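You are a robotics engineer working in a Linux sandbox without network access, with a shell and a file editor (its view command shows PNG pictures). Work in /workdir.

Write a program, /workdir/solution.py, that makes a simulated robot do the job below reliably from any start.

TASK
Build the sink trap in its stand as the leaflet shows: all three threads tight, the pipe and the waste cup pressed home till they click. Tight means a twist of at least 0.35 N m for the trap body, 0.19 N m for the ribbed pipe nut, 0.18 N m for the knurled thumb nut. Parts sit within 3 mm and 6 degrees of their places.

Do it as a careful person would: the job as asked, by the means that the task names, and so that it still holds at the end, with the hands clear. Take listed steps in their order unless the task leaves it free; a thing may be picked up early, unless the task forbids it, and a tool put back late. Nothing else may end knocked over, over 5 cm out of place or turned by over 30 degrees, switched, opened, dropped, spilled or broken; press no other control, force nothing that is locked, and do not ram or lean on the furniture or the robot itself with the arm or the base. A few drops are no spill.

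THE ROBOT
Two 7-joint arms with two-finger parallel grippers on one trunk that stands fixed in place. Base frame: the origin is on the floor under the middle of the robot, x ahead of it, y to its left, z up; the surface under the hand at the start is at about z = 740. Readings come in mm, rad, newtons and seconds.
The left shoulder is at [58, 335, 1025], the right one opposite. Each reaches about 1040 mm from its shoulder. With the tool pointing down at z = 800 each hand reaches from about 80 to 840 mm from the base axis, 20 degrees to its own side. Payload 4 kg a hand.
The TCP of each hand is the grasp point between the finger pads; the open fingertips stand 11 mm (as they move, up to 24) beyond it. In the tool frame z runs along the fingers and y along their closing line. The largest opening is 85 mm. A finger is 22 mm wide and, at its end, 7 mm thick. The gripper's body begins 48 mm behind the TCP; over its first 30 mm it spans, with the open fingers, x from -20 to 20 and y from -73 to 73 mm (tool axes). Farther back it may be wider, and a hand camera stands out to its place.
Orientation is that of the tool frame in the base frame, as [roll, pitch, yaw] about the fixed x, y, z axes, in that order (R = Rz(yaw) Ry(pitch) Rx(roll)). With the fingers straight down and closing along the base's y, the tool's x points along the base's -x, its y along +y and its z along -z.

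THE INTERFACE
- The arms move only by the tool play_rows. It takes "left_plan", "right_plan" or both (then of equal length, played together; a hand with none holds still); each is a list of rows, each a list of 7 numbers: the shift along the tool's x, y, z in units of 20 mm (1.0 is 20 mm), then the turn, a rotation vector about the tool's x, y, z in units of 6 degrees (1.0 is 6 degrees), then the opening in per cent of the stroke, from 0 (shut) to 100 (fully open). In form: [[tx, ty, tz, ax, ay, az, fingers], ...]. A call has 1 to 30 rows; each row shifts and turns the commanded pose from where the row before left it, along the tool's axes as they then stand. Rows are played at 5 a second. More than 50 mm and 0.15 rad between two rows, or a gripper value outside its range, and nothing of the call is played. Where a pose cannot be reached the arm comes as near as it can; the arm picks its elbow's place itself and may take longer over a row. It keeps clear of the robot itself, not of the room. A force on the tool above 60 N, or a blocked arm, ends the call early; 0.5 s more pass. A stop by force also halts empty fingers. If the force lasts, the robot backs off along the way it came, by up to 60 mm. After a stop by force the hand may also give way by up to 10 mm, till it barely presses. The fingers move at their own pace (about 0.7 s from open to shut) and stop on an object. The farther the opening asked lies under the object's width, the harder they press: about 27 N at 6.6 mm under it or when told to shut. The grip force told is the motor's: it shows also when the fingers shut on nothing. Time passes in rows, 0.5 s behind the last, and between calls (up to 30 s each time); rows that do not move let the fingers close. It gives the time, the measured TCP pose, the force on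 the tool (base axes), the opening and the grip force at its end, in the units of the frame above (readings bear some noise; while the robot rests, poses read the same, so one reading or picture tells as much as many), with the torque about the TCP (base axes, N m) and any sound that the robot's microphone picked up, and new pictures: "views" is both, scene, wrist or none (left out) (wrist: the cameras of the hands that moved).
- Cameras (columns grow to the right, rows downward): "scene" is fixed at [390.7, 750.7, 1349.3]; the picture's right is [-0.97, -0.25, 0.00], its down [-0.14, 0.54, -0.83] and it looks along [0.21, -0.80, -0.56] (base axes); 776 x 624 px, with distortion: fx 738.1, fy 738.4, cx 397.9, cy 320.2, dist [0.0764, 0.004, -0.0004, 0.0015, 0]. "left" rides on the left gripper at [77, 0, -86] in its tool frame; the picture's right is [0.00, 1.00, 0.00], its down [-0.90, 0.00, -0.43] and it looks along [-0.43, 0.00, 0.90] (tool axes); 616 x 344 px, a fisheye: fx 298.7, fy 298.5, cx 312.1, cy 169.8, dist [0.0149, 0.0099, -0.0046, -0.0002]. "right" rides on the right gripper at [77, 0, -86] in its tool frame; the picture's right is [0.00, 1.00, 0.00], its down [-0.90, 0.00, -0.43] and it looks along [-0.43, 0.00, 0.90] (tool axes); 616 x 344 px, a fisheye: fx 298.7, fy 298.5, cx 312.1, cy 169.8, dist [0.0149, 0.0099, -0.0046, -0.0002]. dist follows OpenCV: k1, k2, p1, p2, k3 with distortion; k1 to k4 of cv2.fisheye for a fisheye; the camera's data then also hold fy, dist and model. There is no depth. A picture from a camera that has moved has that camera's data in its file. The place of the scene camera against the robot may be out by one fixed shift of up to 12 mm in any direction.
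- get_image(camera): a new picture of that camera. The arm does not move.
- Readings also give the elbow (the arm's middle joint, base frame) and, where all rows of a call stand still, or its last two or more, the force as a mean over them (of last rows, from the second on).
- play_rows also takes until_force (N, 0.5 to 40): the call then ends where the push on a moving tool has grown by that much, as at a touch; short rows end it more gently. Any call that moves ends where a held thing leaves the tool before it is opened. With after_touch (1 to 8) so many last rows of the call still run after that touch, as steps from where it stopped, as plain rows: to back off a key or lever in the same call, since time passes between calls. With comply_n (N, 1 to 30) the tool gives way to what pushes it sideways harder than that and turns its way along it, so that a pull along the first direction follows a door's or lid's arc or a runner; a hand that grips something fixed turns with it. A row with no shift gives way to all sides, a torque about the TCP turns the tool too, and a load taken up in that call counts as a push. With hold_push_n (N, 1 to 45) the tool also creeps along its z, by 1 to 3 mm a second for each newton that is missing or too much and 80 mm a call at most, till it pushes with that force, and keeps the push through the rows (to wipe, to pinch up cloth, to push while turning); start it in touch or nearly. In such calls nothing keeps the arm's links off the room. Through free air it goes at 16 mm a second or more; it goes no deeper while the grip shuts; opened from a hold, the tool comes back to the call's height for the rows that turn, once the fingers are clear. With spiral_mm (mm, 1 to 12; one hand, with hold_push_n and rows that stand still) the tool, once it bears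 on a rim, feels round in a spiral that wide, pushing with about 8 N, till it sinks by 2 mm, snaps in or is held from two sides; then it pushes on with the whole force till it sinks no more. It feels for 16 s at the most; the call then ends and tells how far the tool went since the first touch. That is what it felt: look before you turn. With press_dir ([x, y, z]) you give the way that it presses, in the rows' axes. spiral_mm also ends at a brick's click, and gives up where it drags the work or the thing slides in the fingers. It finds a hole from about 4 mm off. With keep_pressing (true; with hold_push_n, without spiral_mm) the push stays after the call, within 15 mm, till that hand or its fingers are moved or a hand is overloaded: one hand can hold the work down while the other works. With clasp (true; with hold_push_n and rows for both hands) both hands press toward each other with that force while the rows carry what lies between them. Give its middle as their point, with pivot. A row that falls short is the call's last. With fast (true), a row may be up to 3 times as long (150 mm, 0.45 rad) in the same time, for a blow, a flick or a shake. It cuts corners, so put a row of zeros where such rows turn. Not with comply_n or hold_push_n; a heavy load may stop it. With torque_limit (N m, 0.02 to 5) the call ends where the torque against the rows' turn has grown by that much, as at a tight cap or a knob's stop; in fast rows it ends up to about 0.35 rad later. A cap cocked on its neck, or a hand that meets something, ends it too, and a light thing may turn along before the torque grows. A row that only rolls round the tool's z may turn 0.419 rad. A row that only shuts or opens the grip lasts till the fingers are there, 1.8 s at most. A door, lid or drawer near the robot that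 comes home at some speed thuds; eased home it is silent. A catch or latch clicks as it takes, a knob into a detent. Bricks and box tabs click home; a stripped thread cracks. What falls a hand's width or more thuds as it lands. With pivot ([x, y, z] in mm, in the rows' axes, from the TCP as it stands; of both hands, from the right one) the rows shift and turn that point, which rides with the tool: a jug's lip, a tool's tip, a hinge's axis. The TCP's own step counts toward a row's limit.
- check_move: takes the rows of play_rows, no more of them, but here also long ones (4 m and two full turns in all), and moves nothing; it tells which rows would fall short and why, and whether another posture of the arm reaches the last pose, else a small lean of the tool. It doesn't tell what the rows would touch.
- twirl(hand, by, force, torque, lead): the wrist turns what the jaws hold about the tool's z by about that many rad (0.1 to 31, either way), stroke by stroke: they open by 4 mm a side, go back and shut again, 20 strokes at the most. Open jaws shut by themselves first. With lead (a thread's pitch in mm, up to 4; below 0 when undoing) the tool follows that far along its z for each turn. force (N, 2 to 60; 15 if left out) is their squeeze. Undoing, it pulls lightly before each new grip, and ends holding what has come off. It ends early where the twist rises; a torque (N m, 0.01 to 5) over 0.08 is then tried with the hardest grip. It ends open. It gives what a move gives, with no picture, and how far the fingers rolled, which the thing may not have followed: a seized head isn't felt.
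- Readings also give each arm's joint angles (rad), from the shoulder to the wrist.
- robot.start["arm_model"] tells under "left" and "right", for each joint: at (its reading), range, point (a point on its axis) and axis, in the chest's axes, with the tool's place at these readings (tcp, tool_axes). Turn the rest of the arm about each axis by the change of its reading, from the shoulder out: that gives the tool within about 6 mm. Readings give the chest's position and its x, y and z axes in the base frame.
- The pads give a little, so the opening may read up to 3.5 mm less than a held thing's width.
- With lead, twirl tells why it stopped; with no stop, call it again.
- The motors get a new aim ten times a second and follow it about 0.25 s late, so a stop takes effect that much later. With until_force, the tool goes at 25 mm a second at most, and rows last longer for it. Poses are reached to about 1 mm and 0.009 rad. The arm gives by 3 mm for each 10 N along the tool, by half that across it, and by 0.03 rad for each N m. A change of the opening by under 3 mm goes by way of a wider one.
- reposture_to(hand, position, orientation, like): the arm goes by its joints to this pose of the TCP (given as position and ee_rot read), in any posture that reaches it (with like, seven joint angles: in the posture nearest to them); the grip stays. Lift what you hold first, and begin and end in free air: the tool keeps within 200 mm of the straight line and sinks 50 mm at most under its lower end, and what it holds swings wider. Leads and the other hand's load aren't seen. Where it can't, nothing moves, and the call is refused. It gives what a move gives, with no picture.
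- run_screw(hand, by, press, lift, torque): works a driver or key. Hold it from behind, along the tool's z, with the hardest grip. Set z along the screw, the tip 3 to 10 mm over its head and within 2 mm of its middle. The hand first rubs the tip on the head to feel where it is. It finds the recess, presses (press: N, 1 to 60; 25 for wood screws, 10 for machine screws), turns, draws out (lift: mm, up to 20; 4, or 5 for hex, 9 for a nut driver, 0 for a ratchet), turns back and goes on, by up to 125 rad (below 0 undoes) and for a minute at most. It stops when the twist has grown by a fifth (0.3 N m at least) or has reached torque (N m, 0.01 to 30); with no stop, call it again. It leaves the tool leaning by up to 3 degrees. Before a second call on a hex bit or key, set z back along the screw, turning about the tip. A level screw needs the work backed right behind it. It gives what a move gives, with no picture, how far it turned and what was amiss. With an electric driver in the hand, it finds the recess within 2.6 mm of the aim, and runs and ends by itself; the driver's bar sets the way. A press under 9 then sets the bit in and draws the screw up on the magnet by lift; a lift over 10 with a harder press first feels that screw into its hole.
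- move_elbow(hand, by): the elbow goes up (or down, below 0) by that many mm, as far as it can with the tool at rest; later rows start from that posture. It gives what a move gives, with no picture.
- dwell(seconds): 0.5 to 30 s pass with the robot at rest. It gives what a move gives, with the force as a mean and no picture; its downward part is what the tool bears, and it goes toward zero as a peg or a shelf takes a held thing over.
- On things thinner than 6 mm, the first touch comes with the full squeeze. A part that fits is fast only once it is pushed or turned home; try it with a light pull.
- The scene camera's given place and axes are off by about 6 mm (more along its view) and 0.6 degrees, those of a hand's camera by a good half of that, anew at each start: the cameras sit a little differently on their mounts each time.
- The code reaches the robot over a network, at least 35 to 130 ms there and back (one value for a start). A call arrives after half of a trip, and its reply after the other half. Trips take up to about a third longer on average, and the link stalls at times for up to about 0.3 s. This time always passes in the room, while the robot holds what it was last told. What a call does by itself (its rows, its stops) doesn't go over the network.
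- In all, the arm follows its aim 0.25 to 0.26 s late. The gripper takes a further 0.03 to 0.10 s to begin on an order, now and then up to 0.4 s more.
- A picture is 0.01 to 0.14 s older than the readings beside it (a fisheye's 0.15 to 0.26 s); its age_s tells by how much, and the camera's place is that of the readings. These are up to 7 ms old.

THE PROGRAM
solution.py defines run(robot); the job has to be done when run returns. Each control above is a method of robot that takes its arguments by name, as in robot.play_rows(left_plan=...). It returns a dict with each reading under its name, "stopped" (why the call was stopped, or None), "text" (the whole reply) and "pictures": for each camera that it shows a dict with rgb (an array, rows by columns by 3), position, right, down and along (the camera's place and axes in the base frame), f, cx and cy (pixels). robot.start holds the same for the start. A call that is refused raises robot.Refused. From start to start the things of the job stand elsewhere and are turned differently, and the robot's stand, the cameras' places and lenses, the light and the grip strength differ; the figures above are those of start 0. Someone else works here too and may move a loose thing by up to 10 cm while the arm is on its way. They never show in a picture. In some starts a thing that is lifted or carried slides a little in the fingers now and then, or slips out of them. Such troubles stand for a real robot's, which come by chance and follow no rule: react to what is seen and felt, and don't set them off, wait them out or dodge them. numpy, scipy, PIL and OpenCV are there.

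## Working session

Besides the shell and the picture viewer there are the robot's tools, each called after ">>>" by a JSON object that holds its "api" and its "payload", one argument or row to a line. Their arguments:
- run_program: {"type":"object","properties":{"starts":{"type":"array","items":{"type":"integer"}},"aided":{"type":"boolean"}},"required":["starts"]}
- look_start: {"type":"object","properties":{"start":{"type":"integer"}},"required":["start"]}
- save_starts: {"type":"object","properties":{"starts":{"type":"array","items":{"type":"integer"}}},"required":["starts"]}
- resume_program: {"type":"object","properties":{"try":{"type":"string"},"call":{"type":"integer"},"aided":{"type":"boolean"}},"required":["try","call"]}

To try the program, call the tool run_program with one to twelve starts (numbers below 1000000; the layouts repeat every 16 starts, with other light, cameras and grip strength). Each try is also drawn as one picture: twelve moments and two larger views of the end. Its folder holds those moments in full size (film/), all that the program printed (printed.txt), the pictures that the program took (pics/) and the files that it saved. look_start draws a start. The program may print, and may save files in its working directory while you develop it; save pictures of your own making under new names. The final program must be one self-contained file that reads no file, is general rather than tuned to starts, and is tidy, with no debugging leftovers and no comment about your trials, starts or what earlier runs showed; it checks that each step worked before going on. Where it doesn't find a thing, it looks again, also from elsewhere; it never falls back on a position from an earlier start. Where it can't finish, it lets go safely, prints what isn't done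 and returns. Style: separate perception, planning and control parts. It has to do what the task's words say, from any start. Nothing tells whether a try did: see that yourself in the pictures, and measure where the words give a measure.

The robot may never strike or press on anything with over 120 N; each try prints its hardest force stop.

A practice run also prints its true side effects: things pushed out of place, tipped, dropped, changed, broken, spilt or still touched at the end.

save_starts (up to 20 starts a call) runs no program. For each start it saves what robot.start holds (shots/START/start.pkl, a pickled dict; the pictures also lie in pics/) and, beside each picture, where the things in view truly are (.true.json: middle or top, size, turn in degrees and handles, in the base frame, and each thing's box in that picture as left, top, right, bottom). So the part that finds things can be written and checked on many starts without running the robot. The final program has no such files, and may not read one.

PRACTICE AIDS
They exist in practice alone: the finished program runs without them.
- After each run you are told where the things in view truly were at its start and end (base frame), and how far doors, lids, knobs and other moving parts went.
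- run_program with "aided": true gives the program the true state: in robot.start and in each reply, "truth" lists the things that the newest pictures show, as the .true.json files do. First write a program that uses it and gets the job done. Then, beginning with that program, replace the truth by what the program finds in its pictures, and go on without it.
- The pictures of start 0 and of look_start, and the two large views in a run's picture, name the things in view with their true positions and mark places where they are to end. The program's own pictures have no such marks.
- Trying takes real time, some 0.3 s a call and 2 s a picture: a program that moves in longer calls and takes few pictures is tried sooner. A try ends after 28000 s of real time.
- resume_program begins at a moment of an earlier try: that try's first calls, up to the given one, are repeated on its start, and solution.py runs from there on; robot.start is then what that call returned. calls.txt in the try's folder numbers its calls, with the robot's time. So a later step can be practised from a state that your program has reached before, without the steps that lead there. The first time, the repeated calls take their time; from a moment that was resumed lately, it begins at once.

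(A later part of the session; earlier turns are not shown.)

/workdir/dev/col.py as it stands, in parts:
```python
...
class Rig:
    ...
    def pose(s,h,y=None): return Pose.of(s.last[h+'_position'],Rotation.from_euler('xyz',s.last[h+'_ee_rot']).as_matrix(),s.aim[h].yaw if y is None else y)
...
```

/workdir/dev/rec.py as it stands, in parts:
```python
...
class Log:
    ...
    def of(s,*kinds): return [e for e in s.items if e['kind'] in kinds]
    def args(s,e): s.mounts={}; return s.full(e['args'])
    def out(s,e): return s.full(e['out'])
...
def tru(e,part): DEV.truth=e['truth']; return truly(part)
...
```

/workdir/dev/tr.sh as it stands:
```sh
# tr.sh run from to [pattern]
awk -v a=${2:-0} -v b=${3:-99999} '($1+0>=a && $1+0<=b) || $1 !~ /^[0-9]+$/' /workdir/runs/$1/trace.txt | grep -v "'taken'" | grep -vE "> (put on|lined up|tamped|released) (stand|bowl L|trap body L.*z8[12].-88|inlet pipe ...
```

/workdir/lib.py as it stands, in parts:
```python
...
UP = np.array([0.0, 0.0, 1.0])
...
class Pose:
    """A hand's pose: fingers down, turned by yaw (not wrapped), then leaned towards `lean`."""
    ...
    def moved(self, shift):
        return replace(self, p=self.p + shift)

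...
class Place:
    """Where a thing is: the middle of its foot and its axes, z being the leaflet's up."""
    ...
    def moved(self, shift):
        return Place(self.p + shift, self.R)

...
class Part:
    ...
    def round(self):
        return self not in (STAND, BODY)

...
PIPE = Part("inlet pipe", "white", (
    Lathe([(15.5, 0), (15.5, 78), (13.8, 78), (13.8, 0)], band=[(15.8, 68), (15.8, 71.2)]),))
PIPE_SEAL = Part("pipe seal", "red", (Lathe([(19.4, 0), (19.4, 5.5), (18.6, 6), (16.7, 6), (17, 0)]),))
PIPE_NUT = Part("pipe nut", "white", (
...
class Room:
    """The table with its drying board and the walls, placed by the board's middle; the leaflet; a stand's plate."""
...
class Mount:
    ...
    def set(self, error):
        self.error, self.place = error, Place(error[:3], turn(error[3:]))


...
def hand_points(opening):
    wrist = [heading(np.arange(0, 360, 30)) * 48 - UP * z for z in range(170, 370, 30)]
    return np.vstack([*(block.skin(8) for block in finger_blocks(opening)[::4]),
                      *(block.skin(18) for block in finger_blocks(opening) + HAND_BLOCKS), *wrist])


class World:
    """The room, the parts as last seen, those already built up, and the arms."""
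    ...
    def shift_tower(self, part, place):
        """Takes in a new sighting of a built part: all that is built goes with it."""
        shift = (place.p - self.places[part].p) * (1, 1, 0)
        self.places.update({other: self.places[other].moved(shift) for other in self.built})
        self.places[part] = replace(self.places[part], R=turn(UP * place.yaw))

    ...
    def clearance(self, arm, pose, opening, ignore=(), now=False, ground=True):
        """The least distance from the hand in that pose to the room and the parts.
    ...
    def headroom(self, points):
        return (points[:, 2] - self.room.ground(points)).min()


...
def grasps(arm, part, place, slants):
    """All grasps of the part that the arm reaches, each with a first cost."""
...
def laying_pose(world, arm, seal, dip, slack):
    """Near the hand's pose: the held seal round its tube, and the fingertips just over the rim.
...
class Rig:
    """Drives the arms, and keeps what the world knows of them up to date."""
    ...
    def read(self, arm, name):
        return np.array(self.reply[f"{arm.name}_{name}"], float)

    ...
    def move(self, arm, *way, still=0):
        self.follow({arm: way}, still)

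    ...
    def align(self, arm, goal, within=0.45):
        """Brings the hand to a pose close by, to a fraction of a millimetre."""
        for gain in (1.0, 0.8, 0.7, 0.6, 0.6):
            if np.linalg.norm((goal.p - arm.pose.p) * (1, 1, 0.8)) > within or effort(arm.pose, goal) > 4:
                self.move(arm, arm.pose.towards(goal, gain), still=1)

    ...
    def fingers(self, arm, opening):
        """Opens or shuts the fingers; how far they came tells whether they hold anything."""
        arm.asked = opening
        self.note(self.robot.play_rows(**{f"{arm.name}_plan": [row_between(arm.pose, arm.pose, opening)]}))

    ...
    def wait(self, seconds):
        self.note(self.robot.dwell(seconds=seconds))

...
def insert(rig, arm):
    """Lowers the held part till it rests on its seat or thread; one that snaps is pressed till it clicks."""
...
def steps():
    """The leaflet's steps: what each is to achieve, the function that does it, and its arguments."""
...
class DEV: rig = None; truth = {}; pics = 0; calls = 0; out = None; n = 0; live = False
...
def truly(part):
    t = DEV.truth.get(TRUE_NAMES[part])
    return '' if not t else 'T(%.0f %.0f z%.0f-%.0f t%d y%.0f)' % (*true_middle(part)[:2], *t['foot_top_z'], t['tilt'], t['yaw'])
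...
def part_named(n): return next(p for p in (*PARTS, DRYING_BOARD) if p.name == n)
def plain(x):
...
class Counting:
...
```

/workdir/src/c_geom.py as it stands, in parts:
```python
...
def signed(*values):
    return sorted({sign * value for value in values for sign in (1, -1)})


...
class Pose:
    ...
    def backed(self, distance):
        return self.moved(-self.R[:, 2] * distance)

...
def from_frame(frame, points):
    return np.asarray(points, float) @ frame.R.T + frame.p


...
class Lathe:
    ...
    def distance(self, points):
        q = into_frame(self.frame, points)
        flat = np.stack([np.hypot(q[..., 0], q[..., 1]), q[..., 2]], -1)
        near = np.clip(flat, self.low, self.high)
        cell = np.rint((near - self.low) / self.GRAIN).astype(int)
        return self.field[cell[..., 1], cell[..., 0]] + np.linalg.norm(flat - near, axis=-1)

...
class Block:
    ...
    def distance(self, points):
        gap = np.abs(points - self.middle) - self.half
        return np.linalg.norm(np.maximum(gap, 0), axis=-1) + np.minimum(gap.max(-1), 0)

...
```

```bash
cd /workdir; for n in 64 66 67 70 72 73 74 76 77 78 79; do echo "--- $n"; awk '/== put on the pipe seal/{f=1} /== put on the pipe nut/{f=0} f' runs/037_start$n/trace.txt | grep -E "gripped|in hand|low|> released pipe seal|  seal |PRINT|tamp |centred pipe seal|!" | sed -E 's/([0-9]\.[0-9])[0-9]{3,}/\1/g; s/  +/ /g; s/\[ /[/g; s/ \]/]/g; s/L\([^)]*\)//; s/pipe seal//; s/^ *[0-9]+ //' | cut -c1-130 | head -16; done
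```

```text
--- 64
#268 gripped  6.7 30.4 [0.5 -0.1 -0.1] [0.3 0.2 0.]
#270 ! ['stopped in row 8 (right hand): the held thing left the tool; the commanded pose is now the measured one']
#270 PRINT While trying to put on the : the pipe seal left the fingers.
#301 gripped  6.6 29.8 [-0.3 0.5 0.5] [0.1 0. -0.1]
#304 in hand  [-1. -0.3 -1.3] [5.4 0.4 -0.] edges 0.77 -> 0.79
#312 in hand  [-0.1 -0. 0.5] [-0. -0.1 -0.] edges 0.80 -> 0.80
#317 low [0.3 -0. 0.5] [0. 0.3 -0.1]  T(557 1 z943-963 t16 y-83) T(558 -1 z865-943 t0 y-83)
#318 low [-0.2 -0.2 -0.3] [0.5 0.1 0.2]  T(557 1 z934-954 t16 y-83) T(558 -1 z865-943 t0 y-83)
#323 low [0.7 0.2 -0.] [-0.3 0.6 0.1]  T(560 -2 z938-952 t9 y-82) T(559 -2 z865-944 t0 y-83)
#325 > released   err [-0.3 -1.9 -48.] T(558 0 z929-951 t20 y-83)
#327 seal  seated 0.36 [1.7 0.6 -0.1] t0.8 best 0.73 [0. -0.2 48.4] t18.5 colour 1.00
#336 > centred   err [-0.3 -0.9 -48.] T(558 -1 z929-951 t20 y-83)
#343 tamp  41.3 [-0.3 0.4 1.6] 33.7
#346 seal  seated 0.37 [1.6 0.5 -0.1] t0.6 best 0.74 [0.7 0.1 47.8] t19.0 colour 1.00
#356 > centred   err [-1.3 -0.9 -48.] T(559 -1 z930-950 t16 y-83)
#362 tamp  -0.1 [-0.2 0.2 5.8] 33.8
--- 66
#238 gripped  6.7 36.3 [0.1 0.1 0.] [-0.4 0.2 -0.2]
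#241 in hand  [0.2 -0.8 0.] [0.3 -1.4 0.] edges 0.68 -> 0.68
#249 in hand  [0.5 -0.1 0.1] [0.6 2.5 0.] edges 0.70 -> 0.70
#254 low [-0.1 -0.9 0.1] [0. 0.1 0.2]  T(560 1 z942-963 t17 y-47) T(561 0 z865-943 t0 y36)
#256 low [-0.1 -0.1 -0.3] [1.1 -0.5 -0.4]  T(559 2 z934-954 t17 y-47) T(561 0 z865-943 t0 y36)
#261 low [-0.5 0.4 -0.8] [0.9 0.4 -0.1]  T(561 -1 z937-952 t10 y-47) T(561 -1 z865-944 t0 y36)
#263 > released   err [1.2 0.6 -48.] T(560 0 z928-952 t20 y-45)
#265 seal  seated 0.38 [-0. -1.2 0.] t0.8 best 0.67 [-0.4 0. 48.2] t18.9 colour 1.00
#277 > centred   err [1.2 0.6 -48.] T(560 0 z928-952 t20 y-45)
#283 tamp  -0.0 [-0.6 -1.6 4.6] 32.8
#286 seal  seated 0.80 [0.2 -1.6 0.] t0.9 best 0.80 [0.2 -1.6 0.] t0.9 colour 0.80
--- 67
#251 gripped  6.7 27.7 [0.2 0.3 -0.] [-0.9 -0.3 -0.3]
#254 in hand  [1.1 0.1 0.2] [1.7 -0.6 0.] edges 0.72 -> 0.73
#260 in hand  [0.2 0.1 0.3] [-0.6 0.2 0.] edges 0.87 -> 0.87
#265 low [0.4 -0.2 -0.7] [-0.5 0. 0.1]  T(393 2 z937-954 t16 y-48) T(394 -1 z858-936 t0 y-78)
#270 low [-0.3 0.1 -0.3] [-0.2 -0.3 -0.2]  T(392 2 z929-947 t16 y-48) T(394 -1 z858-936 t0 y-78)
#275 low [-0.5 -0.3 0.3] [0.4 -0.7 -0.4]  T(395 -1 z933-945 t9 y-48) T(394 -1 z858-937 t0 y-78)
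#277 > released   err [1.5 1. -46.] T(394 -1 z924-939 t12 y-49)
#279 seal  seated 0.42 [0.3 0.7 -0.] t0.4 best 0.82 [-0.2 -0.6 47.7] t16.9 colour 0.97
#286 > centred   err [1.5 1. -46.] T(394 -1 z924-939 t12 y-49)
#293 tamp  45.1 [0.1 -0.7 0.4] 34.3
#294 ! ['stopped in row 1 (right hand): the held thing left the tool; the commanded pose is now the measured one']
#294 PRINT While trying to put on the : a move was stopped: stopped in row 1 (right hand): the held thing left the tool; the comma
#302 seal  seated 0.85 [-0.6 0. -0.] t0.4 best 0.85 [-0.6 0. -0.] t0.4 colour 0.86
--- 70
#238 gripped  7.0 31.0 [-0. -0.3 -0.3] [0.2 -0.7 0.6]
#241 in hand  [1.1 -0.7 -0.3] [2.6 -0.2 0.] edges 0.74 -> 0.76
#246 in hand  [0.1 -0.2 -0.1] [0.2 -0.9 0.] edges 0.79 -> 0.79
#248 low [0.1 0.1 0.4] [-0.2 1. -0.1]  T(422 -10 z936-957 t16 y-29) T(423 -13 z858-936 t0 y33)
#253 low [0.2 -0.2 -0.7] [-0.4 -0.9 -0.6]  T(422 -10 z927-948 t16 y-29) T(423 -13 z858-936 t0 y33)
#258 low [-0. -0.7 -0.6] [0.2 0.5 -0.6]  T(423 -14 z932-946 t9 y-30) T(423 -14 z858-937 t0 y33)
#260 > released   err [1.6 0.3 -48.] T(422 -12 z922-944 t19 y-31)
#262 seal  seated 0.46 [-0.8 0.1 -0.2] t1.1 best 0.86 [-0.3 0.3 48.1] t18.3 colour 1.01
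#271 > centred   err [1.6 0.3 -48.] T(422 -12 z922-944 t19 y-31)
#275 tamp  50.7 [0.1 -0.8 -0.1] 32.8
#278 seal  seated 0.45 [-0.8 -0.7 0.] t1.3 best 0.82 [-0. 0.3 47.6] t15.1 colour 0.85
#286 > centred   err [0.6 1.3 0.] T(423 -13 z882-888 t0 y-36)
#289 tamp  0.1 [-0.2 1. 1.3] 32.8
#292 seal  seated 0.85 [-2.4 -0.5 0.] t0.3 best 0.85 [-2.4 -0.5 0.] t0.3 colour 0.87
#304 > centred   err [2.6 1.3 0.] T(421 -13 z882-888 t0 y-35)
#307 tamp  47.3 [0.7 -0.2 0.8] 33.3
--- 72
#277 gripped  6.8 35.4 [0.4 0.3 0.3] [0.9 -0.3 0.6]
#280 in hand  [-0.9 -0.7 -0.8] [1.4 0.4 -0.] edges 0.72 -> 0.72
#288 in hand  [0.2 0. 0.5] [-0.1 0.1 0.] edges 0.74 -> 0.74
#293 low [0.1 -0.4 -0.6] [-1.2 0.4 -0.4]  T(589 1 z943-961 t15 y-41) T(591 -1 z865-943 t0 y156)
#298 low [-1.2 -0.1 -0.5] [0.3 0.6 0.4]  T(588 2 z935-953 t15 y-41) T(591 -1 z865-943 t0 y156)
#303 low [-0.2 0.3 -0.2] [-0.7 0.1 -0.4]  T(591 -1 z939-952 t8 y-41) T(591 -1 z865-943 t0 y156)
#305 > released   err [-1.4 0.3 -46.] T(591 -1 z930-946 t11 y-45)
#307 seal  seated 0.43 [0.4 0.1 -0.] t0.6 best 0.71 [0.3 0. 47.9] t15.1 colour 0.61
#319 > centred   err [-0.4 0.3 -46.] T(590 -1 z930-947 t12 y-45)
#326 tamp  -0.0 [-0.2 -0.7 5.] 33.3
#329 seal  seated 0.85 [0.7 0.2 0.] t0.5 best 0.85 [0.7 0.2 0.] t0.5 colour 0.83
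--- 73
#261 gripped  6.9 31.4 [-0.6 -0.2 -0.2] [-0.9 -0.3 0.4]
#264 in hand  [-0. 1.4 0.4] [0.1 -0.4 0.] edges 0.74 -> 0.74
#268 in hand  [0. -0.2 -0.1] [0.6 0.1 -0.] edges 0.76 -> 0.76
#273 low [0. -0.3 0.8] [0.2 0.1 -0.7]  T(560 -25 z945-962 t15 y-59) T(561 -27 z865-943 t0 y103)
#278 low [0.4 0.8 0.5] [-0.6 -0.4 -0.4]  T(561 -24 z937-954 t16 y-59) T(561 -27 z865-943 t0 y103)
#283 low [-0.3 0. 0.1] [-0.1 0.2 0.1]  T(562 -28 z940-952 t9 y-59) T(561 -28 z865-944 t0 y103)
#285 > released   err [1.8 -0.8 -46.] T(561 -27 z930-946 t13 y-57)
#287 seal  seated 0.44 [-0.3 -0.9 -0.] t0.3 best 0.79 [0.2 -0. 47.8] t17.5 colour 0.90
#299 > centred   err [1.8 0.2 0.] T(561 -28 z889-895 t0 y-57)
#306 tamp  -0.0 [0.5 0.3 5.2] 32.9
#309 seal  seated 0.86 [-0.2 1.1 0.] t0.4 best 0.86 [-0.2 1.1 0.] t0.4 colour 0.86
--- 74
#238 gripped  6.4 37.3 [0.5 0.5 -0.4] [1. 2. 1.4]
#241 in hand  [-0.9 -0.1 -0.3] [0.3 0.8 -0.] edges 0.77 -> 0.77
#244 in hand  [-0.1 -0.1 0.1] [1. 0.6 -0.] edges 0.74 -> 0.75
#247 low [0.1 0. 0.1] [-0.3 -0.4 0.6]  T(572 3 z943-964 t16 y-13) T(573 0 z865-943 t0 y74)
#252 low [-0.1 0.2 -0.1] [-0.1 -0.3 -1.5]  T(571 3 z934-956 t17 y-13) T(573 0 z865-943 t0 y74)
#257 low [0.2 0.5 0.9] [-0.4 -0.5 1.5]  T(574 0 z940-955 t9 y-14) T(573 0 z865-944 t0 y74)
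#259 > released   err [-1.6 -0.2 -47.] T(574 0 z930-949 t15 y-12)
#261 seal  seated 0.36 [-1. -0.3 0.] t1.1 best 0.80 [-0.6 0.1 48.2] t16.7 colour 1.00
#273 > centred   err [-1.6 -0.2 -48.] T(574 0 z930-949 t15 y-12)
#276 tamp  45.2 [0.5 -0.8 -0.3] 34.2
#279 seal  seated 0.40 [-0.1 -0.6 -0.1] t1.2 best 0.81 [-0.4 0.3 48.6] t16.4 colour 1.00
#289 > centred   err [-0.6 -0.2 -40.] T(573 0 z925-939 t10 y-11)
#296 tamp  0.0 [-1.6 -0.4 5.2] 32.8
#299 seal  seated 0.91 [-0.6 -0.2 0.1] t0.5 best 0.91 [-0.6 -0.2 0.1] t0.5 colour 0.86
--- 76
#242 gripped  6.7 24.7 [0. 0.6 -0.4] [0.6 0. 1.4]
#245 in hand  [-0.5 -0.7 -0.3] [0.8 -0.4 -0.] edges 0.74 -> 0.74
#253 in hand  [-0.2 -0.4 0.4] [-0.2 -0.1 -0.] edges 0.78 -> 0.78
#258 low [-0.3 -0.6 -0.4] [0.2 -0.3 -0.1]  T(543 2 z945-961 t15 y-56) T(545 0 z865-943 t0 y121)
#262 low [0. 0.1 -0.1] [0.5 0.4 -0.1]  T(543 2 z937-953 t15 y-56) T(545 0 z865-943 t0 y121)
#267 low [-0. -0.3 -0.8] [-0.6 0.4 -0.3]  T(546 -1 z940-951 t8 y-56) T(545 -1 z865-944 t0 y121)
#269 > released   err [-1.2 0.3 -47.] T(545 0 z931-948 t15 y-57)
#271 seal  seated 0.43 [1.3 0.6 -0.1] t0.9 best 0.74 [0.4 -0.3 47.8] t17.3 colour 1.00
#279 > centred   err [-0.2 0.3 -48.] T(544 0 z931-949 t18 y-58)
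#286 tamp  -0.1 [-0.1 -1.3 6.] 33.2
#287 ! ['heard: pop']
#289 seal  seated 0.86 [0.1 -0.9 0.1] t0.7 best 0.86 [0.1 -0.9 0.1] t0.7 colour 0.80
--- 77
#287 gripped  6.9 37.1 [-0.2 -0.3 -0.3] [-0.2 -0.2 0.]
#290 in hand  [1.8 -1.5 -0.4] [3.9 1.5 0.1] edges 0.73 -> 0.80
#298 in hand  [0.2 0.2 0.1] [1.1 -0. 0.] edges 0.82 -> 0.82
#303 low [0.1 0.1 -0.1] [1.3 0.4 0.5]  T(544 17 z945-962 t17 y-79) T(544 14 z865-943 t0 y-55)
#307 low [-0.3 0.1 -0.3] [-0.1 -0.3 -0.4]  T(543 17 z936-954 t17 y-78) T(544 14 z865-943 t0 y-55)
#312 low [1. -0.3 0.1] [0.3 0.3 -0.7]  T(546 13 z940-953 t10 y-78) T(545 13 z865-944 t0 y-54)
#314 > released   err [4.6 -1.2 -48.] T(541 17 z921-959 t37 y-83)
#316 seal  seated 0.40 [-0.9 -0.5 -0.1] t1.1 best 0.44 [-0.5 0.1 49.5] t15.6 colour -0.16
#318 seal  seated 0.44 [-0.7 -1.5 0.1] t0.2 best 0.44 [-0.7 -1.5 0.1] t0.2 colour -0.13
#320 seal  seated 0.53 [0.3 -0.7 -0.2] t0.4 best 0.53 [0.3 -0.7 -0.2] t0.4 colour -0.99
#320 PRINT While trying to put on the : the pipe seal is not on the trap.
#353 PRINT While trying to put on the : the pipe seal is nowhere to be seen.
#385 PRINT While trying to put on the : the pipe seal is nowhere to be seen.
#417 PRINT While trying to put on the : the pipe seal is nowhere to be seen.
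#422 PRINT Not done: put on the ; put on the pipe nut; tighten the pipe nut; put on the waste cup; put on the sink gasket; put on 
--- 78
#219 gripped  6.9 26.7 [-0.1 -0.3 -0.1] [-0.3 0.2 0.2]
#222 in hand  [-0.6 0.6 -0.7] [4. 1.8 -0.1] edges 0.73 -> 0.78
#229 in hand  [-0.2 -0.4 0.] [0. 0.5 -0.] edges 0.76 -> 0.76
#234 low [-0. 0.4 -0.3] [0.3 0. 0.2]  T(528 4 z943-962 t16 y-74) T(529 1 z865-943 t0 y-104)
#237 low [-0.1 -0. -0.1] [-0.6 -0.5 0.6]  T(527 3 z935-954 t16 y-73) T(529 1 z865-943 t0 y-104)
#238 low [0.3 0.2 0.1] [-0.1 0.2 0.5]  T(530 0 z940-953 t9 y-73) T(530 0 z865-944 t0 y-104)
#240 > released   err [-0.1 -0.8 -47.] T(529 1 z930-948 t16 y-71)
#242 seal  seated 0.42 [-0.7 -0.6 0.1] t1.0 best 0.83 [-0.2 -0.2 48.1] t17.8 colour 0.99
#248 > centred   err [-1.1 -0.8 -47.] T(530 1 z930-948 t16 y-70)
#251 tamp  -0.3 [-0.3 -0.1 5.1] 33.8
#254 seal  seated 0.83 [0.4 -0.3 -0.1] t0.5 best 0.83 [0.4 -0.3 -0.1] t0.5 colour 0.87
--- 79
#259 gripped  6.9 21.8 [-0. -0.1 -0.2] [-0.1 -0.1 -0.9]
#262 in hand  [-1.3 0.6 0.5] [-0.2 -4.4 0.] edges 0.83 -> 0.84
#270 in hand  [-0.5 -0.2 0.2] [0.5 0.8 -0.] edges 0.86 -> 0.86
#274 low [-0.2 0.1 -0.4] [-1. 0.3 0.1]  T(529 2 z942-963 t15 y-1) T(531 0 z865-943 t0 y-124)
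#279 low [-0.3 -0.3 0.1] [0.1 -0.1 -0.6]  T(529 2 z935-955 t15 y-1) T(531 0 z865-943 t0 y-124)
#284 low [0.2 0.4 -0.7] [-1.4 0.2 0.3]  T(532 0 z938-952 t8 y-2) T(532 0 z865-944 t0 y-124)
#286 > released   err [-0.6 -1.9 -48.] T(531 1 z931-949 t17 y2)
#288 seal  seated 0.29 [-0.4 -1.6 0.1] t0.6 best 0.80 [-0.3 -0.1 48.7] t16.8 colour 1.01
#295 > centred   err [-0.6 -1.9 -48.] T(531 1 z931-949 t17 y2)
#302 tamp  0.1 [-1.1 -1.3 6.1] 32.7
#305 seal  seated 0.86 [-1. 0.9 -0.] t0.6 best 0.86 [-1. 0.9 -0.] t0.6 colour 0.88
```

```bash
cd /workdir && W=200 sh dev/tr.sh 037_start71 0 9999 "located|site|grasp|PRINT" | head -30; cat > w/s3.py <<'E'
import sys; sys.path.insert(0,"/workdir/dev")
from rec import *
L=Log(sys.argv[1])
e=L.of('plan_moving_grasp')[-1]
w,part,_=L.args(e); pl=w.places[part]; print(part.name,pl,tru(e,part))
slants = signed(0, 3, 6, 10, 15, 20, 26, 32, 38, 45, 52, 70, 80, 90, 100, 110, 128, 135, 142)
import collections; C=collections.Counter()
for arm in w.arms:
    for cost,g in grasps(arm,part,pl,slants):
        tips = min(w.headroom(from_frame(g.pose, hand_points(round(x)))) for x in (g.width, g.opening))
        own = part.distance(pl, from_frame(g.pose, hand_points(round(g.opening)))).min()
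        gap = min(w.clearance(arm, g.pose.backed(back), g.opening, [part], ground=False) for back in (0, 25, 55))
        C[arm.name,g.slant,'tips %.0f'%tips if tips<(-.4 if part.is_seal else 1.2) else 'own %.1f'%own if own<1.5 else 'gap' if gap<2 else 'ok']+=1
print(sorted(C.items())[:70])
E
OMP_NUM_THREADS=1 python3 w/s3.py 037_start71
```

```text
 35 #15 > located stand L([639.5 -32.3 747.7] t0.5 y-2) err [-0.7 -0.1 0.7] T(640 -32 z747-791 t0 y178)
 35 #15 > located bowl L([770.7 318.3 748.1] t0.4 y-0) err [-0.5 0.2 1.1] T(771 318 z747-809 t0 y145)
 35 #15 > located bowl seal L([704.8 119.7 754.5] t0.4 y0) err [-0.2 -0.3 0.5] T(705 120 z754-758 t0 y-90)
 35 #15 > located trap body L([482.1 26.1 745.8] t8.8 y-88) err [-0.8 -0.3 1.4] T(478 26 z740-816 t9 y-88)
 35 #15 > located inlet pipe L([503.8 259.1 748.3] t0.1 y-0) err [-1.2 0.2 1.3] T(505 259 z747-825 t0 y-21)
 35 #15 > located pipe seal L([744.2 -190. 755.3] t2.4 y0) err [-0.7 -0.1 1.3] T(745 -190 z754-760 t0 y-90)
 35 #15 > located pipe nut L([575.1 -178. 748.] t0.9 y-0) err [-0.8 -0.1 1.7] T(576 -178 z747-766 t0 y-101)
 35 #15 > located waste cup L([785. -81.1 747.3] t1.1 y-0) err [-0.6 -0.3 0.5] T(786 -81 z747-795 t0 y-24)
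 35 #15 > located sink gasket L([649. -309.8 756.3] t0.7 y-0) err [-1. 0.2 2.6] T(650 -310 z754-758 t0 y-90)
 35 #15 > located waste flange L([765.5 -369.4 748.] t0.7 y0) err [-0.5 -0.5 1.5] T(766 -369 z747-762 t0 y118)
 35 #15 > located thumb nut L([816.6 -284. 749.3] t73.3 y-2) err [-0.6 -0.9 0.7] T(832 -283 z731-775 t78 y83)
 83 #33 site [425. -120. 740.] 105.0 []
 90 #34 grasp stand ('right', P([639.1 -66. 798.5] y-180 l[0. -0.]), 0, 41.5)
 119 #50 grasp bowl ('left', P([770.3 318.1 805.5] y180 l[0. 0.]), 0, 75)
 158 #72 grasp bowl seal ('left', P([697.4 95.5 776.8] y165 l[0. -0.]), 0, 12.4)
 198 #107 grasp trap body ('left', P([469.7 26.2 825.8] y135 l[9. -0.]), 0, 55)
 398 #204 grasp inlet pipe ('left', P([503.8 259.2 820.1] y165 l[-0. -0.]), 0, 47)
 438 #231 grasp pipe seal ('right', P([745.1 -206.5 779.6] y-180 l[-2. 1.]), 0, 12.8)
 448 #236 grasp pipe seal None
 455 #237 grasp pipe seal None
 455 #237 PRINT While trying to put on the pipe seal: the pipe seal cannot be gripped where it lies.
 466 #242 grasp pipe seal None
 466 #242 grasp pipe seal None
 466 #242 PRINT While trying to put on the pipe seal: the pipe seal cannot be gripped where it lies.
 479 #247 grasp pipe seal None
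 479 #247 grasp pipe seal None
 479 #247 PRINT While trying to put on the pipe seal: the pipe seal cannot be gripped where it lies.
 492 #252 grasp pipe seal None
 492 #252 grasp pipe seal None
 492 #252 PRINT While trying to put on the pipe seal: the pipe seal cannot be gripped where it lies.
pipe seal L([ 743.6 -189.9  752.2] t1.4 y-0) T(745 -190 z754-760 t0 y-90)
[(('left', 32, 'tips -2'), 7), (('left', 32, 'tips -3'), 5), (('left', 32, 'tips -4'), 8), (('left', 32, 'tips -5'), 8), (('left', 32, 'tips -6'), 5), (('left', 32, 'tips -7'), 11), (('left', 32, 'tips -9'), 4), (('left', 38, 'tips -2'), 11), (('left', 38, 'tips -3'), 1), (('left', 38, 'tips -4'), 18), (('left', 38, 'tips -6'), 18), (('left', 38, 'tips -7'), 12), (('left', 38, 'tips -8'), 6), (('left', 38, 'tips -9'), 6), (('left', 45, 'tips -10'), 8), (('left', 45, 'tips -2'), 14), (('left', 45, 'tips -3'), 2), (('left', 45, 'tips -4'), 15), (('left', 45, 'tips -5'), 9), (('left', 45, 'tips -6'), 16), (('left', 45, 'tips -7'), 8), (('left', 45, 'tips -8'), 16), (('left', 45, 'tips -9'), 8), (('left', 52, 'tips -10'), 9), (('left', 52, 'tips -11'), 1), (('left', 52, 'tips -2'), 14), (('left', 52, 'tips -3'), 9), (('left', 52, 'tips -4'), 8), (('left', 52, 'tips -5'), 9), (('left', 52, 'tips -6'), 8), (('left', 52, 'tips -7'), 15), (('left', 52, 'tips -8'), 8), (('left', 52, 'tips -9'), 15), (('right', 0, 'tips -1'), 8), (('right', 0, 'tips -2'), 14), (('right', 0, 'tips -4'), 11), (('right', 3, 'tips -1'), 12), (('right', 3, 'tips -2'), 31), (('right', 3, 'tips -3'), 1), (('right', 3, 'tips -4'), 22), (('right', 6, 'tips -2'), 30), (('right', 6, 'tips -3'), 12), (('right', 6, 'tips -4'), 14), (('right', 6, 'tips -5'), 7), (('right', 10, 'tips -2'), 12), (('right', 10, 'tips -3'), 19), (('right', 10, 'tips -4'),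 17), (('right', 10, 'tips -5'), 12), (('right', 15, 'tips -2'), 21), (('right', 15, 'tips -3'), 23), (('right', 15, 'tips -4'), 38), (('right', 15, 'tips -5'), 15), (('right', 15, 'tips -6'), 14), (('right', 20, 'tips -2'), 37), (('right', 20, 'tips -3'), 51), (('right', 20, 'tips -4'), 57), (('right', 20, 'tips -5'), 50), (('right', 20, 'tips -6'), 19), (('right', 20, 'tips -7'), 14), (('right', 26, 'tips -2'), 27), (('right', 26, 'tips -3'), 34), (('right', 26, 'tips -4'), 53), (('right', 26, 'tips -5'), 40), (('right', 26, 'tips -6'), 30), (('right', 26, 'tips -7'), 18), (('right', 26, 'tips -8'), 14), (('right', 32, 'tips -2'), 25), (('right', 32, 'tips -3'), 28), (('right', 32, 'tips -4'), 44), (('right', 32, 'tips -5'), 25)]
```

```bash
cd /workdir && W=200 sh dev/tr.sh 037_start74 760 9999 | tail -32; OMP_NUM_THREADS=1 python3 w/s3.py 037_start74
```

```text
 768 #438 gripped waste flange 58.7 37.5 [0.1 0.4 0.6] [-0.2 -0.2 2.5]
 769 #439 > lifted waste flange L([736.6 -252.6 780.1] t0.6 y0) err [-0.3 0.4 0.6] T(737 -253 z780-795 t0 y-72)
 772 #440 ! ['heard: thud', 'stopped in row 9 (right hand): the held thing left the tool; the commanded pose is now the measured one']
 772 #440 PRINT While trying to put on the waste flange: the waste flange left the fingers.
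 781 #446 == put on the waste flange
 795 #456 elbow right [283.7 -396.8 1375.4] [-120. 123.8 52.7]
 803 #460 found waste flange L([724.4 -84.7 765.1] t172.7 y-180) a13693 s0.87 e0.73
 803 #460 > located waste flange L([724.4 -84.7 765.1] t172.7 y-180) err [-0.7 -1. -1.3] T(726 -84 z745-772 t171 y40)
 803 #460 grasp waste flange None
 803 #460 grasp waste flange None
 803 #460 PRINT While trying to put on the waste flange: the waste flange cannot be gripped where it lies.
 814 #465 == put on the waste flange
 814 #465 grasp waste flange None
 814 #465 grasp waste flange None
 814 #465 PRINT While trying to put on the waste flange: the waste flange cannot be gripped where it lies.
 822 #470 == put on the waste flange
 822 #470 grasp waste flange None
 822 #470 grasp waste flange None
 822 #470 PRINT While trying to put on the waste flange: the waste flange cannot be gripped where it lies.
 830 #475 == take the hands clear
 830 #475 PRINT Not done: put on the waste flange; put on the thumb nut; tighten the thumb nut; turn the outlet along the stand; press the snaps home
waste flange L([724.4 -84.7 765.1] t172.7 y-180) T(726 -84 z745-772 t171 y40)
[(('left', 128, 'tips -10'), 2), (('left', 128, 'tips -15'), 2), (('left', 128, 'tips -16'), 2), (('left', 128, 'tips -17'), 2), (('left', 128, 'tips -19'), 2), (('left', 128, 'tips -2'), 2), (('left', 128, 'tips -20'), 2), (('left', 128, 'tips -21'), 2), (('left', 128, 'tips -22'), 2), (('left', 128, 'tips -24'), 2), (('left', 128, 'tips -3'), 2), (('left', 128, 'tips -4'), 2), (('left', 128, 'tips -6'), 2), (('left', 128, 'tips -7'), 2), (('left', 128, 'tips -8'), 2), (('left', 128, 'tips -9'), 2), (('left', 135, 'gap'), 6), (('left', 135, 'tips -0'), 4), (('left', 135, 'tips -1'), 14), (('left', 135, 'tips -10'), 10), (('left',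 135, 'tips -11'), 8), (('left', 135, 'tips -12'), 6), (('left', 135, 'tips -13'), 6), (('left', 135, 'tips -14'), 2), (('left', 135, 'tips -15'), 2), (('left', 135, 'tips -16'), 4), (('left', 135, 'tips -17'), 2), (('left', 135, 'tips -2'), 16), (('left', 135, 'tips -3'), 22), (('left', 135, 'tips -4'), 16), (('left', 135, 'tips -5'), 20), (('left', 135, 'tips -6'), 22), (('left', 135, 'tips -7'), 22), (('left', 135, 'tips -8'), 18), (('left', 135, 'tips -9'), 14), (('left', 135, 'tips 0'), 6), (('left', 135, 'tips 1'), 4), (('left', 142, 'gap'), 8), (('left', 142, 'tips -0'), 8), (('left', 142, 'tips -1'), 18), (('left', 142, 'tips -2'), 26), (('left', 142, 'tips -3'), 26), (('left', 142, 'tips -4'), 36), (('left', 142, 'tips -5'), 36), (('left', 142, 'tips -6'), 24), (('left', 142, 'tips -7'), 40), (('left', 142, 'tips -8'), 6), (('left', 142, 'tips -9'), 16), (('left', 142, 'tips 0'), 8), (('left', 142, 'tips 1'), 4), (('right', 128, 'tips -1'), 6), (('right', 128, 'tips -10'), 8), (('right', 128, 'tips -11'), 2), (('right', 128, 'tips -12'), 2), (('right', 128, 'tips -13'), 2), (('right', 128, 'tips -16'), 4), (('right', 128, 'tips -18'), 6), (('right', 128, 'tips -19'), 2), (('right', 128, 'tips -2'), 6), (('right', 128, 'tips -20'), 4), (('right', 128, 'tips -21'), 4), (('right', 128, 'tips -22'), 4), (('right', 128, 'tips -23'), 4), (('right', 128, 'tips -25'), 4), (('right', 128, 'tips -3'), 16), (('right', 128, 'tips -4'), 8), (('right', 128, 'tips -5'), 8), (('right', 128, 'tips -6'), 16), (('right', 128, 'tips -7'), 10), (('right', 128, 'tips -8'), 12)]
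```

```bash
cd /workdir && W=200 sh dev/tr.sh 037_start71 438 450 | head; for n in 79 74; do echo "--- $n"; awk '/== put on the waste flange/{f=1} /== put on the thumb/{f=0} f' runs/037_start$n/trace.txt | grep -E "grasp|gripped|lifted|in hand|PRINT|!|located|inserted" | sed -E 's/([0-9]\.[0-9])[0-9]{3,}/\1/g; s/  +/ /g; s/\[ /[/g; s/ \]/]/g; s/waste flange//' | cut -c1-150 | head -22; done; echo; W=200 sh dev/tr.sh 037_start76 0 9999 "pipe nut" | head -12; W=200 sh dev/tr.sh 037_start64 0 9999 "pipe seal" | head -12;  W=200 sh dev/tr.sh 037_start77 80 200 | head -30
```

```text
 438 #231 == put on the pipe seal
 438 #231 grasp pipe seal ('right', P([745.1 -206.5 779.6] y-180 l[-2. 1.]), 0, 12.8)
 448 #236 again pipe seal L([743.6 -189.9 752.2] t1.4 y-0) a746 s0.93 e0.82
 448 #236 > close pipe seal L([743.6 -189.9 752.2] t1.4 y-0) err [-1.3 0.1 -1.8] T(745 -190 z754-760 t0 y-90)
 448 #236 grasp pipe seal None
--- 79
 772 #442 grasp  ('right', P([484.9 -234.4 776.4] y-165 l[0. 1.]), 0, 75)
 784 #450 gripped  58.3 21.2 [0.1 0. 0.2] [-0.3 -0.2 -0.4]
 785 #451 > lifted  L([485. -235.5 781.] t3.5 y-0) err [-1.4 0.4 34.5] T(486 -236 z747-762 t0 y115)
 786 #452 ! ['stopped in row 1 (right hand): the held thing left the tool; the commanded pose is now the measured one']
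 786 #452 PRINT While trying to put on the : the waste flange left the fingers.
 816 #472 > located  L([484.4 -237.9 747.3] t1.3 y0) err [-1.5 -2. 0.8] T(486 -236 z747-762 t0 y115)
 816 #472 grasp  ('right', P([484.8 -238.3 775.6] y-165 l[-1. 1.]), 0, 75)
 831 #481 gripped  57.6 21.9 [-0.1 -0.1 -0.1] [0.2 -0.4 0.4]
 832 #482 > lifted  L([485.8 -237.6 781.5] t3.0 y-0) err [2.4 -4.5 35.] T(483 -233 z747-762 t0 y115)
 833 #483 ! ['stopped in row 2 (right hand): the held thing left the tool; the commanded pose is now the measured one']
 833 #483 PRINT While trying to put on the : the waste flange left the fingers.
 861 #502 > located  L([485. -234.8 748.1] t0.8 y0) err [1.9 -1.9 1.6] T(483 -233 z747-762 t0 y115)
 861 #502 grasp  ('right', P([484.7 -235.1 776.4] y-165 l[1. 1.]), 0, 75)
 876 #511 gripped  58.0 21.4 [-0.1 -0.3 0.2] [0. 0.4 -0.6]
 876 #512 > lifted  L([483.9 -234.6 782.5] t3.6 y-0) err [-0.6 -0.5 -0.] T(484 -234 z782-797 t0 y115)
 880 #514 in hand  [-0.4 0.3 0.2] [0. -1.1 0.] edges 0.53 -> 0.53
 890 #521 inserted  gap 0.6 [-0.9 -0.2 -0.1] []
--- 74
 751 #428 grasp  ('right', P([735.7 -251.5 776.3] y-180 l[0. 1.]), 0, 75)
 768 #438 gripped  58.7 37.5 [0.1 0.4 0.6] [-0.2 -0.2 2.5]
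 769 #439 > lifted  L([736.6 -252.6 780.1] t0.6 y0) err [-0.3 0.4 0.6] T(737 -253 z780-795 t0 y-72)
 772 #440 ! ['heard: thud', 'stopped in row 9 (right hand): the held thing left the tool; the commanded pose is now the measured one']
 772 #440 PRINT While trying to put on the : the waste flange left the fingers.
 803 #460 > located  L([724.4 -84.7 765.1] t172.7 y-180) err [-0.7 -1. -1.3] T(726 -84 z745-772 t171 y40)
 803 #460 grasp  None
 803 #460 grasp  None
 803 #460 PRINT While trying to put on the : the waste flange cannot be gripped where it lies.
 814 #465 grasp  None
 814 #465 grasp  None
 814 #465 PRINT While trying to put on the : the waste flange cannot be gripped where it lies.
 822 #470 grasp  None
 822 #470 grasp  None
 822 #470 PRINT While trying to put on the : the waste flange cannot be gripped where it lies.
 830 #475 PRINT Not done: put on the ; put on the thumb nut; tighten the thumb nut; turn the outlet along the stand; press the snaps home

 36 #15 found pipe nut L([441.6 -254.5 741.4] t0.1 y0) a6453 s0.62 e0.72
 36 #15 > located pipe nut L([441.6 -254.5 741.4] t0.1 y0) err [-2.4 0.5 2.] T(444 -255 z740-759 t0 y131)
 520 #289 == put on the pipe nut
 520 #289 grasp pipe nut ('right', P([441.6 -254.4 766.8] y-165 l[-0. -0.]), 0, 65)
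 526 #293 again pipe nut L([443.2 -254.5 740.4] t0.4 y-0) a2246 s0.76 e0.74
 526 #293 > close pipe nut L([443.1 -254.6 740.] t0.0 y0) err [-0.9 0.4 0.7] T(444 -255 z740-759 t0 y131)
 538 #302 gripped pipe nut 48.8 24.2 [0.2 -0.8 -0.9] [0.1 -0.3 -0.4]
 539 #303 > lifted pipe nut L([444.2 -254.4 776.7] t0.3 y-0) err [-0.8 -0.4 0.4] T(445 -254 z776-795 t0 y131)
 541 #304 PRINT While trying to put on the pipe nut: the pipe nut left the fingers.
 550 #310 == put on the pipe nut
 572 #324 found pipe nut L([445.7 -203.7 740.2] t0.7 y-0) a4666 s0.67 e0.74
 572 #324 > located pipe nut L([445.7 -203.7 740.2] t0.7 y-0) err [-2.2 0.3 0.9] T(448 -204 z740-759 t0 y-117)
 34 #15 found pipe seal L([743.7 -189.8 755.6] t3.3 y0) a2535 s0.70 e0.67
 34 #15 > located pipe seal L([743.7 -189.8 755.6] t3.3 y0) err [-1.1 0.1 1.6] T(745 -190 z754-760 t0 y-90)
 472 #255 == put on the pipe seal
 472 #255 grasp pipe seal ('right', P([731. -198.4 778.9] y-240 l[-3. 1.]), 0, 12.8)
 482 #260 again pipe seal L([744. -190.4 753.9] t1.3 y-0) a764 s0.91 e0.70
 482 #260 > close pipe seal L([744. -190.3 754.] t0.0 y-0) err [-1. -0.3 -0.] T(745 -190 z754-760 t0 y-90)
 494 #268 gripped pipe seal 6.7 30.4 [0.5 -0.1 -0.1] [0.3 0.2 0.]
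 496 #269 > lifted pipe seal L([743.2 -190. 787.3] t0.1 y-0) err [0.2 0. -0.7] T(743 -190 z787-795 t2 y-89)
 498 #270 PRINT While trying to put on the pipe seal: the pipe seal left the fingers.
 507 #276 == put on the pipe seal
 528 #289 found pipe seal L([713.2 -202.6 751.2] t8.8 y-0) a1524 s0.53 e0.62
 528 #289 > located pipe seal L([713.2 -202.6 751.2] t8.8 y-0) err [-1.1 -1. 0.1] T(714 -202 z745-762 t12 y-84)
 87 #28 found bowl L([355.2 123.5 741.9] t0.5 y0) a3059 s0.22 e0.68
 87 #28 > located stand L([527.1 68. 748.] t0.3 y1) err [0.1 1.9 1.] T(527 66 z747-791 t0 y1)
 87 #28 > located bowl L([355.2 123.5 741.9] t0.5 y0) err [0.2 1.8 1.9] T(355 122 z740-802 t0 y161)
 87 #28 > located bowl seal L([655.9 171.6 755.] t0.7 y0) err [0.9 1.6 1.] T(655 170 z754-758 t0 y-90)
 87 #28 > located trap body L([543. 215.8 749.1] t0.3 y86) err [-0.1 2.3 2.1] T(543 214 z747-815 t0 y86)
 87 #28 > located inlet pipe L([614.3 352.8 749.7] t0.2 y0) err [0.2 1.7 2.7] T(614 351 z747-825 t0 y-24)
 87 #28 > located pipe seal L([695.2 -137.2 755.2] t2.4 y0) err [0.3 2.7 1.2] T(695 -140 z754-760 t0 y-90)
 87 #28 > located pipe nut L([605.2 -108.7 748.3] t1.1 y-0) err [0.3 2.3 1.9] T(605 -111 z747-766 t0 y156)
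 87 #28 > located waste cup L([425.6 -74.5 739.5] t3.3 y0) err [0.4 1.1 -0.3] T(424 -75 z740-788 t0 y34)
 87 #28 > located sink gasket L([599.8 -257.2 756.4] t1.0 y0) err [-0.2 2.7 2.7] T(600 -260 z754-758 t0 y-90)
 87 #28 > located waste flange L([701.5 -258.4 747.4] t1.3 y143) err [0.6 2.5 0.9] T(701 -261 z747-762 t0 y-85)
 87 #28 > located thumb nut L([392.3 -196.1 770.2] t177.7 y-180) err [0.7 0.4 -0.3] T(392 -197 z740-771 t180 y-59)
 109 #44 elbow right [392.5 -454.5 1246.7] [-35. 163.8 67.6]
 111 #47 mount [-2.8 -2.4 -5.3 0.3 0. 0.1] [-3.9 -2.6 -3.8 0.3 0.1 0.3] [655.9 171.2 754.] [0.7 0.8 0.8 0.8 0.8 0.8]
 111 #47 mount [0.3 0.2 3.1 -0.3 -0.2 0.2] [-0.5 1.4 4.7 -0. 0.1 0.1] [600.6 -258.2 754.1] [0.7 0.7 0.7 0.7 0.7 0.7]
 111 #47 == set up the stand
 111 #47 site [527.1 68. 748.] 105.0 []
 111 #47 == put on the bowl
 111 #47 grasp bowl ('right', P([355.2 124. 799.2] y-120 l[0. -0.]), 0, 75)
 124 #52 again bowl L([356.4 123.7 740.] t0.0 y-0) a4150 s0.46 e0.68
 124 #52 > close bowl L([356.4 123.8 740.] t0.0 y-0) err [1.4 1.8 -0.] T(355 122 z740-802 t0 y161)
 130 #55 gripped bowl 57.7 36.4 [-0.3 -0.4 -0.2] [-0.3 0.3 -0.3]
 131 #56 > lifted bowl L([356.8 122.4 775.6] t0.3 y0) err [0.6 2.4 -0.4] T(356 120 z775-838 t0 y161)
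 133 #58 in hand bowl [-0.4 -0.6 -0.] [0.2 -0.1 0.] edges 0.61 -> 0.61
 133 #58 upright stand [8.1 0.9 -0.] yaw -1.2 edges 0.11/292
 137 #60 in hand bowl [-0.3 1.7 0.1] [-0.3 0.1 -0.] edges 0.57 -> 0.57
 137 #60 upright stand [6.9 1.1 -0.] yaw -0.8 edges 0.15/299
 143 #62 in hand bowl [-0.4 -2.5 -0.8] [0.8 0.3 -0.] edges 0.45 -> 0.45
 143 #62 upright stand [-0.7 -7.7 0.] yaw 7.3 edges 0.06/300
 157 #69 elbow left [185.7 499.4 1389.8] [-41.2 -165.3 46.2]
```

```bash
cd /workdir
cat > dev/restore.py <<'E'
"""restore.py RUN CALL script.py: solution.py = lib + world as at that call + script (defines steps())"""
import sys,base64,pickle; sys.path[:0]=['/workdir/dev']
from rec import *
L=Log(sys.argv[1]); N=int(sys.argv[2]); items=[e for e in L.items if e['call']<=N]
w=L.args([e for e in items if e['kind'].startswith('plan_')][-1])[0]
k0=max(i for i,e in enumerate(items) if e['kind'].startswith('plan_')); mounts={}
def walk(x):
    if isinstance(x,tuple) and x[0]=='view': mounts[x[5]]=x[2]
    elif isinstance(x,list): [walk(y) for y in x]
for e in items: walk(e['args'])
for e in items[k0:]:
    if e['kind']=='find_in_hand':
        v,part,hold=L.args(e); a=getattr(w,v.camera_name); a.part,a.hold,a.asked=part,L.out(e) or hold,0; w.places.pop(part,None)
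    if e['kind']=='find_upright' and e['out']:
        part=L.args(e)[1]; w.shift_tower(part,L.out(e))
blob=base64.b64encode(pickle.dumps((plain(w),mounts))).decode()
src=open('/workdir/lib.py').read()+'''
import base64
def full(x):
    if isinstance(x,tuple):
        k=x[0]
        if k=='part': return part_named(x[1])
        if k=='place': return Place(x[1],x[2])
        if k=='pose': return Pose(*x[1:])
        if k=='room': return Room(x[1],*map(full,x[2:]))
    if isinstance(x,list): return [full(y) for y in x]
    return x
def restore(rig):
    x,mounts=pickle.loads(base64.b64decode(%r)); w=rig.world
    w.room=full(x[2]); w.places=dict(map(tuple,full(x[3]))); w.built=full(x[4]); w.site=full(x[5])
    for a,d in zip(w.arms,x[1]): a.asked,a.part,a.hold=d[4],full(d[5]),full(d[6]); a.mount.set(mounts[a.name])
'''%blob+open(sys.argv[3]).read()
open('/workdir/solution.py','w').write(src); print([(a.name,a.part and a.part.name) for a in w.arms],[p.name for p in w.built])
E
cat > dev/x_release.py <<'E'
def run(robot):
    DEV.live = True; DEV.out = open('trace.txt', 'w')
    rig = Rig(Counting(robot), World()); restore(rig); w = rig.world; arm = w.right; seal = PIPE_SEAL
    rnd = np.random.default_rng()
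    dip, slack = 7, -0.8
    err = rnd.normal(size=3) * 0.35
    way = [laying_pose(w, arm, seal, d, s).moved(err) for d, s in ((15, 3), (dip, slack))]
    for pose in [way[0].moved(UP * 8), *way]: rig.align(arm, pose, within=0.4)
    say = lambda t: print(t, truly(seal), 'pipe', truly(PIPE), round(arm.opening, 1))
    print('err', err); say('low')
    arm.part = None
    rig.fingers(arm, arm.opening + 3.2); rig.wait(0.5); say('first')
    rig.fingers(arm, 14); say('second')
    rig.move(arm, arm.pose.moved(UP * 25)); say('up')
E
python3 dev/restore.py 037_start77 298 dev/x_release.py; grep -n "^29[6-9]\|^ *29[6-9]" runs/037_start77/calls.txt | cut -c1-150
```

```text
[('left', None), ('right', 'pipe seal')] ['stand', 'bowl', 'bowl seal', 'trap body', 'inlet pipe']
296:296 559.6 s play_rows
297:297 561.1 s play_rows
298:298 561.4 s get_image
299:299 563.1 s play_rows
```

>>> {"api": "resume_program", "payload": {
  "try": "037_start77",
  "call": 298,
  "aided": true
}}

```text
start 77: the program ran to its end; ended at 574 s after 11 calls; force stops 0; side effects: none; picture: runs/038_start77/film.png
truly, at the start (base frame, mm): trap stand middle [527.0, 66.0, 769.0], turned 1.0 degrees; trap bowl middle [355.0, 122.0, 771.0], turned 161.0 degrees; bowl seal middle [655.0, 170.0, 756.0], turned -90.0 degrees; pipe seal middle [695.0, -140.0, 757.0], turned -90.0 degrees; sink gasket middle [600.0, -260.0, 756.0], turned -90.0 degrees; steel waste flange middle [701.0, -261.0, 754.0], turned -85.0 degrees; trap body middle [544.0, 224.0, 781.0], turned 86.0 degrees; inlet pipe middle [614.0, 351.0, 786.0], turned -24.0 degrees; ribbed pipe nut middle [605.0, -111.0, 756.0], turned 156.0 degrees; waste cup middle [424.0, -75.0, 764.0], turned 34.0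 degrees; knurled thumb nut middle [392.0, -197.0, 755.0], turned -59.0 degrees; green drying board middle [605.0, 10.0, 747.0], turned -90.0 degrees
truly, at the end (base frame, mm): trap stand middle [544.0, 14.0, 769.0], turned -90.0 degrees; trap bowl middle [544.0, 14.0, 798.0], turned 154.0 degrees; bowl seal middle [544.0, 14.0, 819.0], turned -84.0 degrees; pipe seal middle [545.0, 14.0, 892.0], turned -87.0 degrees; sink gasket middle [600.0, -260.0, 756.0], turned -90.0 degrees; steel waste flange middle [701.0, -261.0, 754.0], turned -85.0 degrees; trap body middle [544.0, 24.0, 855.0], turned 90.0 degrees; inlet pipe middle [544.0, 14.0, 904.0], turned -55.0 degrees; ribbed pipe nut middle [605.0, -111.0, 756.0], turned 156.0 degrees; waste cup middle [424.0, -75.0, 764.0], turned 34.0 degrees; knurled thumb nut middle [392.0, -197.0, 755.0], turned -59.0 degrees; green drying board middle [605.0, 10.0, 747.0], turned -90.0 degrees; sink trap leaflet middle [891.0, 13.0, 873.0], turned -88.0 degrees
err [-0.4  0.5 -0.3]
low T(544 14 z941-952 t8 y-78) pipe T(544 14 z865-943 t0 y-55) 6.7
first T(545 14 z889-895 t0 y-87) pipe T(544 14 z865-943 t0 y-55) 10.0
second T(545 14 z889-895 t0 y-87) pipe T(544 14 z865-943 t0 y-55) 14.1
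up T(545 14 z889-895 t0 y-87) pipe T(544 14 z865-943 t0 y-55) 14.1
```

```bash
cd /workdir && sed -i 's/    dip, slack = 7, -0.8/    dip, slack = 7, -0.8; rnd = np.random.default_rng(time.time_ns())/; s/size=3) \* 0.35/size=3) * 0.5/' dev/x_release.py && python3 dev/restore.py 037_start77 298 dev/x_release.py
```

```text
[('left', None), ('right', 'pipe seal')] ['stand', 'bowl', 'bowl seal', 'trap body', 'inlet pipe']
```

>>> {"api": "resume_program", "payload": {
  "try": "037_start77",
  "call": 298,
  "aided": true
}}

```text
start 77: the program ran to its end; ended at 574 s after 11 calls; force stops 0; side effects: none; picture: runs/039_start77/film.png
truly, at the start (base frame, mm): trap stand middle [527.0, 66.0, 769.0], turned 1.0 degrees; trap bowl middle [355.0, 122.0, 771.0], turned 161.0 degrees; bowl seal middle [655.0, 170.0, 756.0], turned -90.0 degrees; pipe seal middle [695.0, -140.0, 757.0], turned -90.0 degrees; sink gasket middle [600.0, -260.0, 756.0], turned -90.0 degrees; steel waste flange middle [701.0, -261.0, 754.0], turned -85.0 degrees; trap body middle [544.0, 224.0, 781.0], turned 86.0 degrees; inlet pipe middle [614.0, 351.0, 786.0], turned -24.0 degrees; ribbed pipe nut middle [605.0, -111.0, 756.0], turned 156.0 degrees; waste cup middle [424.0, -75.0, 764.0], turned 34.0 degrees; knurled thumb nut middle [392.0, -197.0, 755.0], turned -59.0 degrees; green drying board middle [605.0, 10.0, 747.0], turned -90.0 degrees
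truly, at the end (base frame, mm): trap stand middle [544.0, 14.0, 769.0], turned -90.0 degrees; trap bowl middle [544.0, 14.0, 798.0], turned 154.0 degrees; bowl seal middle [544.0, 14.0, 819.0], turned -84.0 degrees; pipe seal middle [544.0, 14.0, 892.0], turned -83.0 degrees; sink gasket middle [600.0, -260.0, 756.0], turned -90.0 degrees; steel waste flange middle [701.0, -261.0, 754.0], turned -85.0 degrees; trap body middle [544.0, 24.0, 855.0], turned 90.0 degrees; inlet pipe middle [544.0, 14.0, 904.0], turned -54.0 degrees; ribbed pipe nut middle [605.0, -111.0, 756.0], turned 156.0 degrees; waste cup middle [424.0, -75.0, 764.0], turned 34.0 degrees; knurled thumb nut middle [392.0, -197.0, 755.0], turned -59.0 degrees; green drying board middle [605.0, 10.0, 747.0], turned -90.0 degrees; sink trap leaflet middle [891.0, 13.0, 873.0], turned -88.0 degrees
err [ 0.2 -0.8 -0.7]
low T(545 13 z940-952 t8 y-78) pipe T(544 13 z865-944 t0 y-54) 6.8
first T(544 13 z935-949 t11 y-79) pipe T(544 13 z865-944 t0 y-54) 9.6
second T(544 15 z935-949 t11 y-80) pipe T(544 14 z865-944 t0 y-54) 13.5
up T(544 14 z889-895 t0 y-83) pipe T(544 14 z865-943 t0 y-54) 13.9
```

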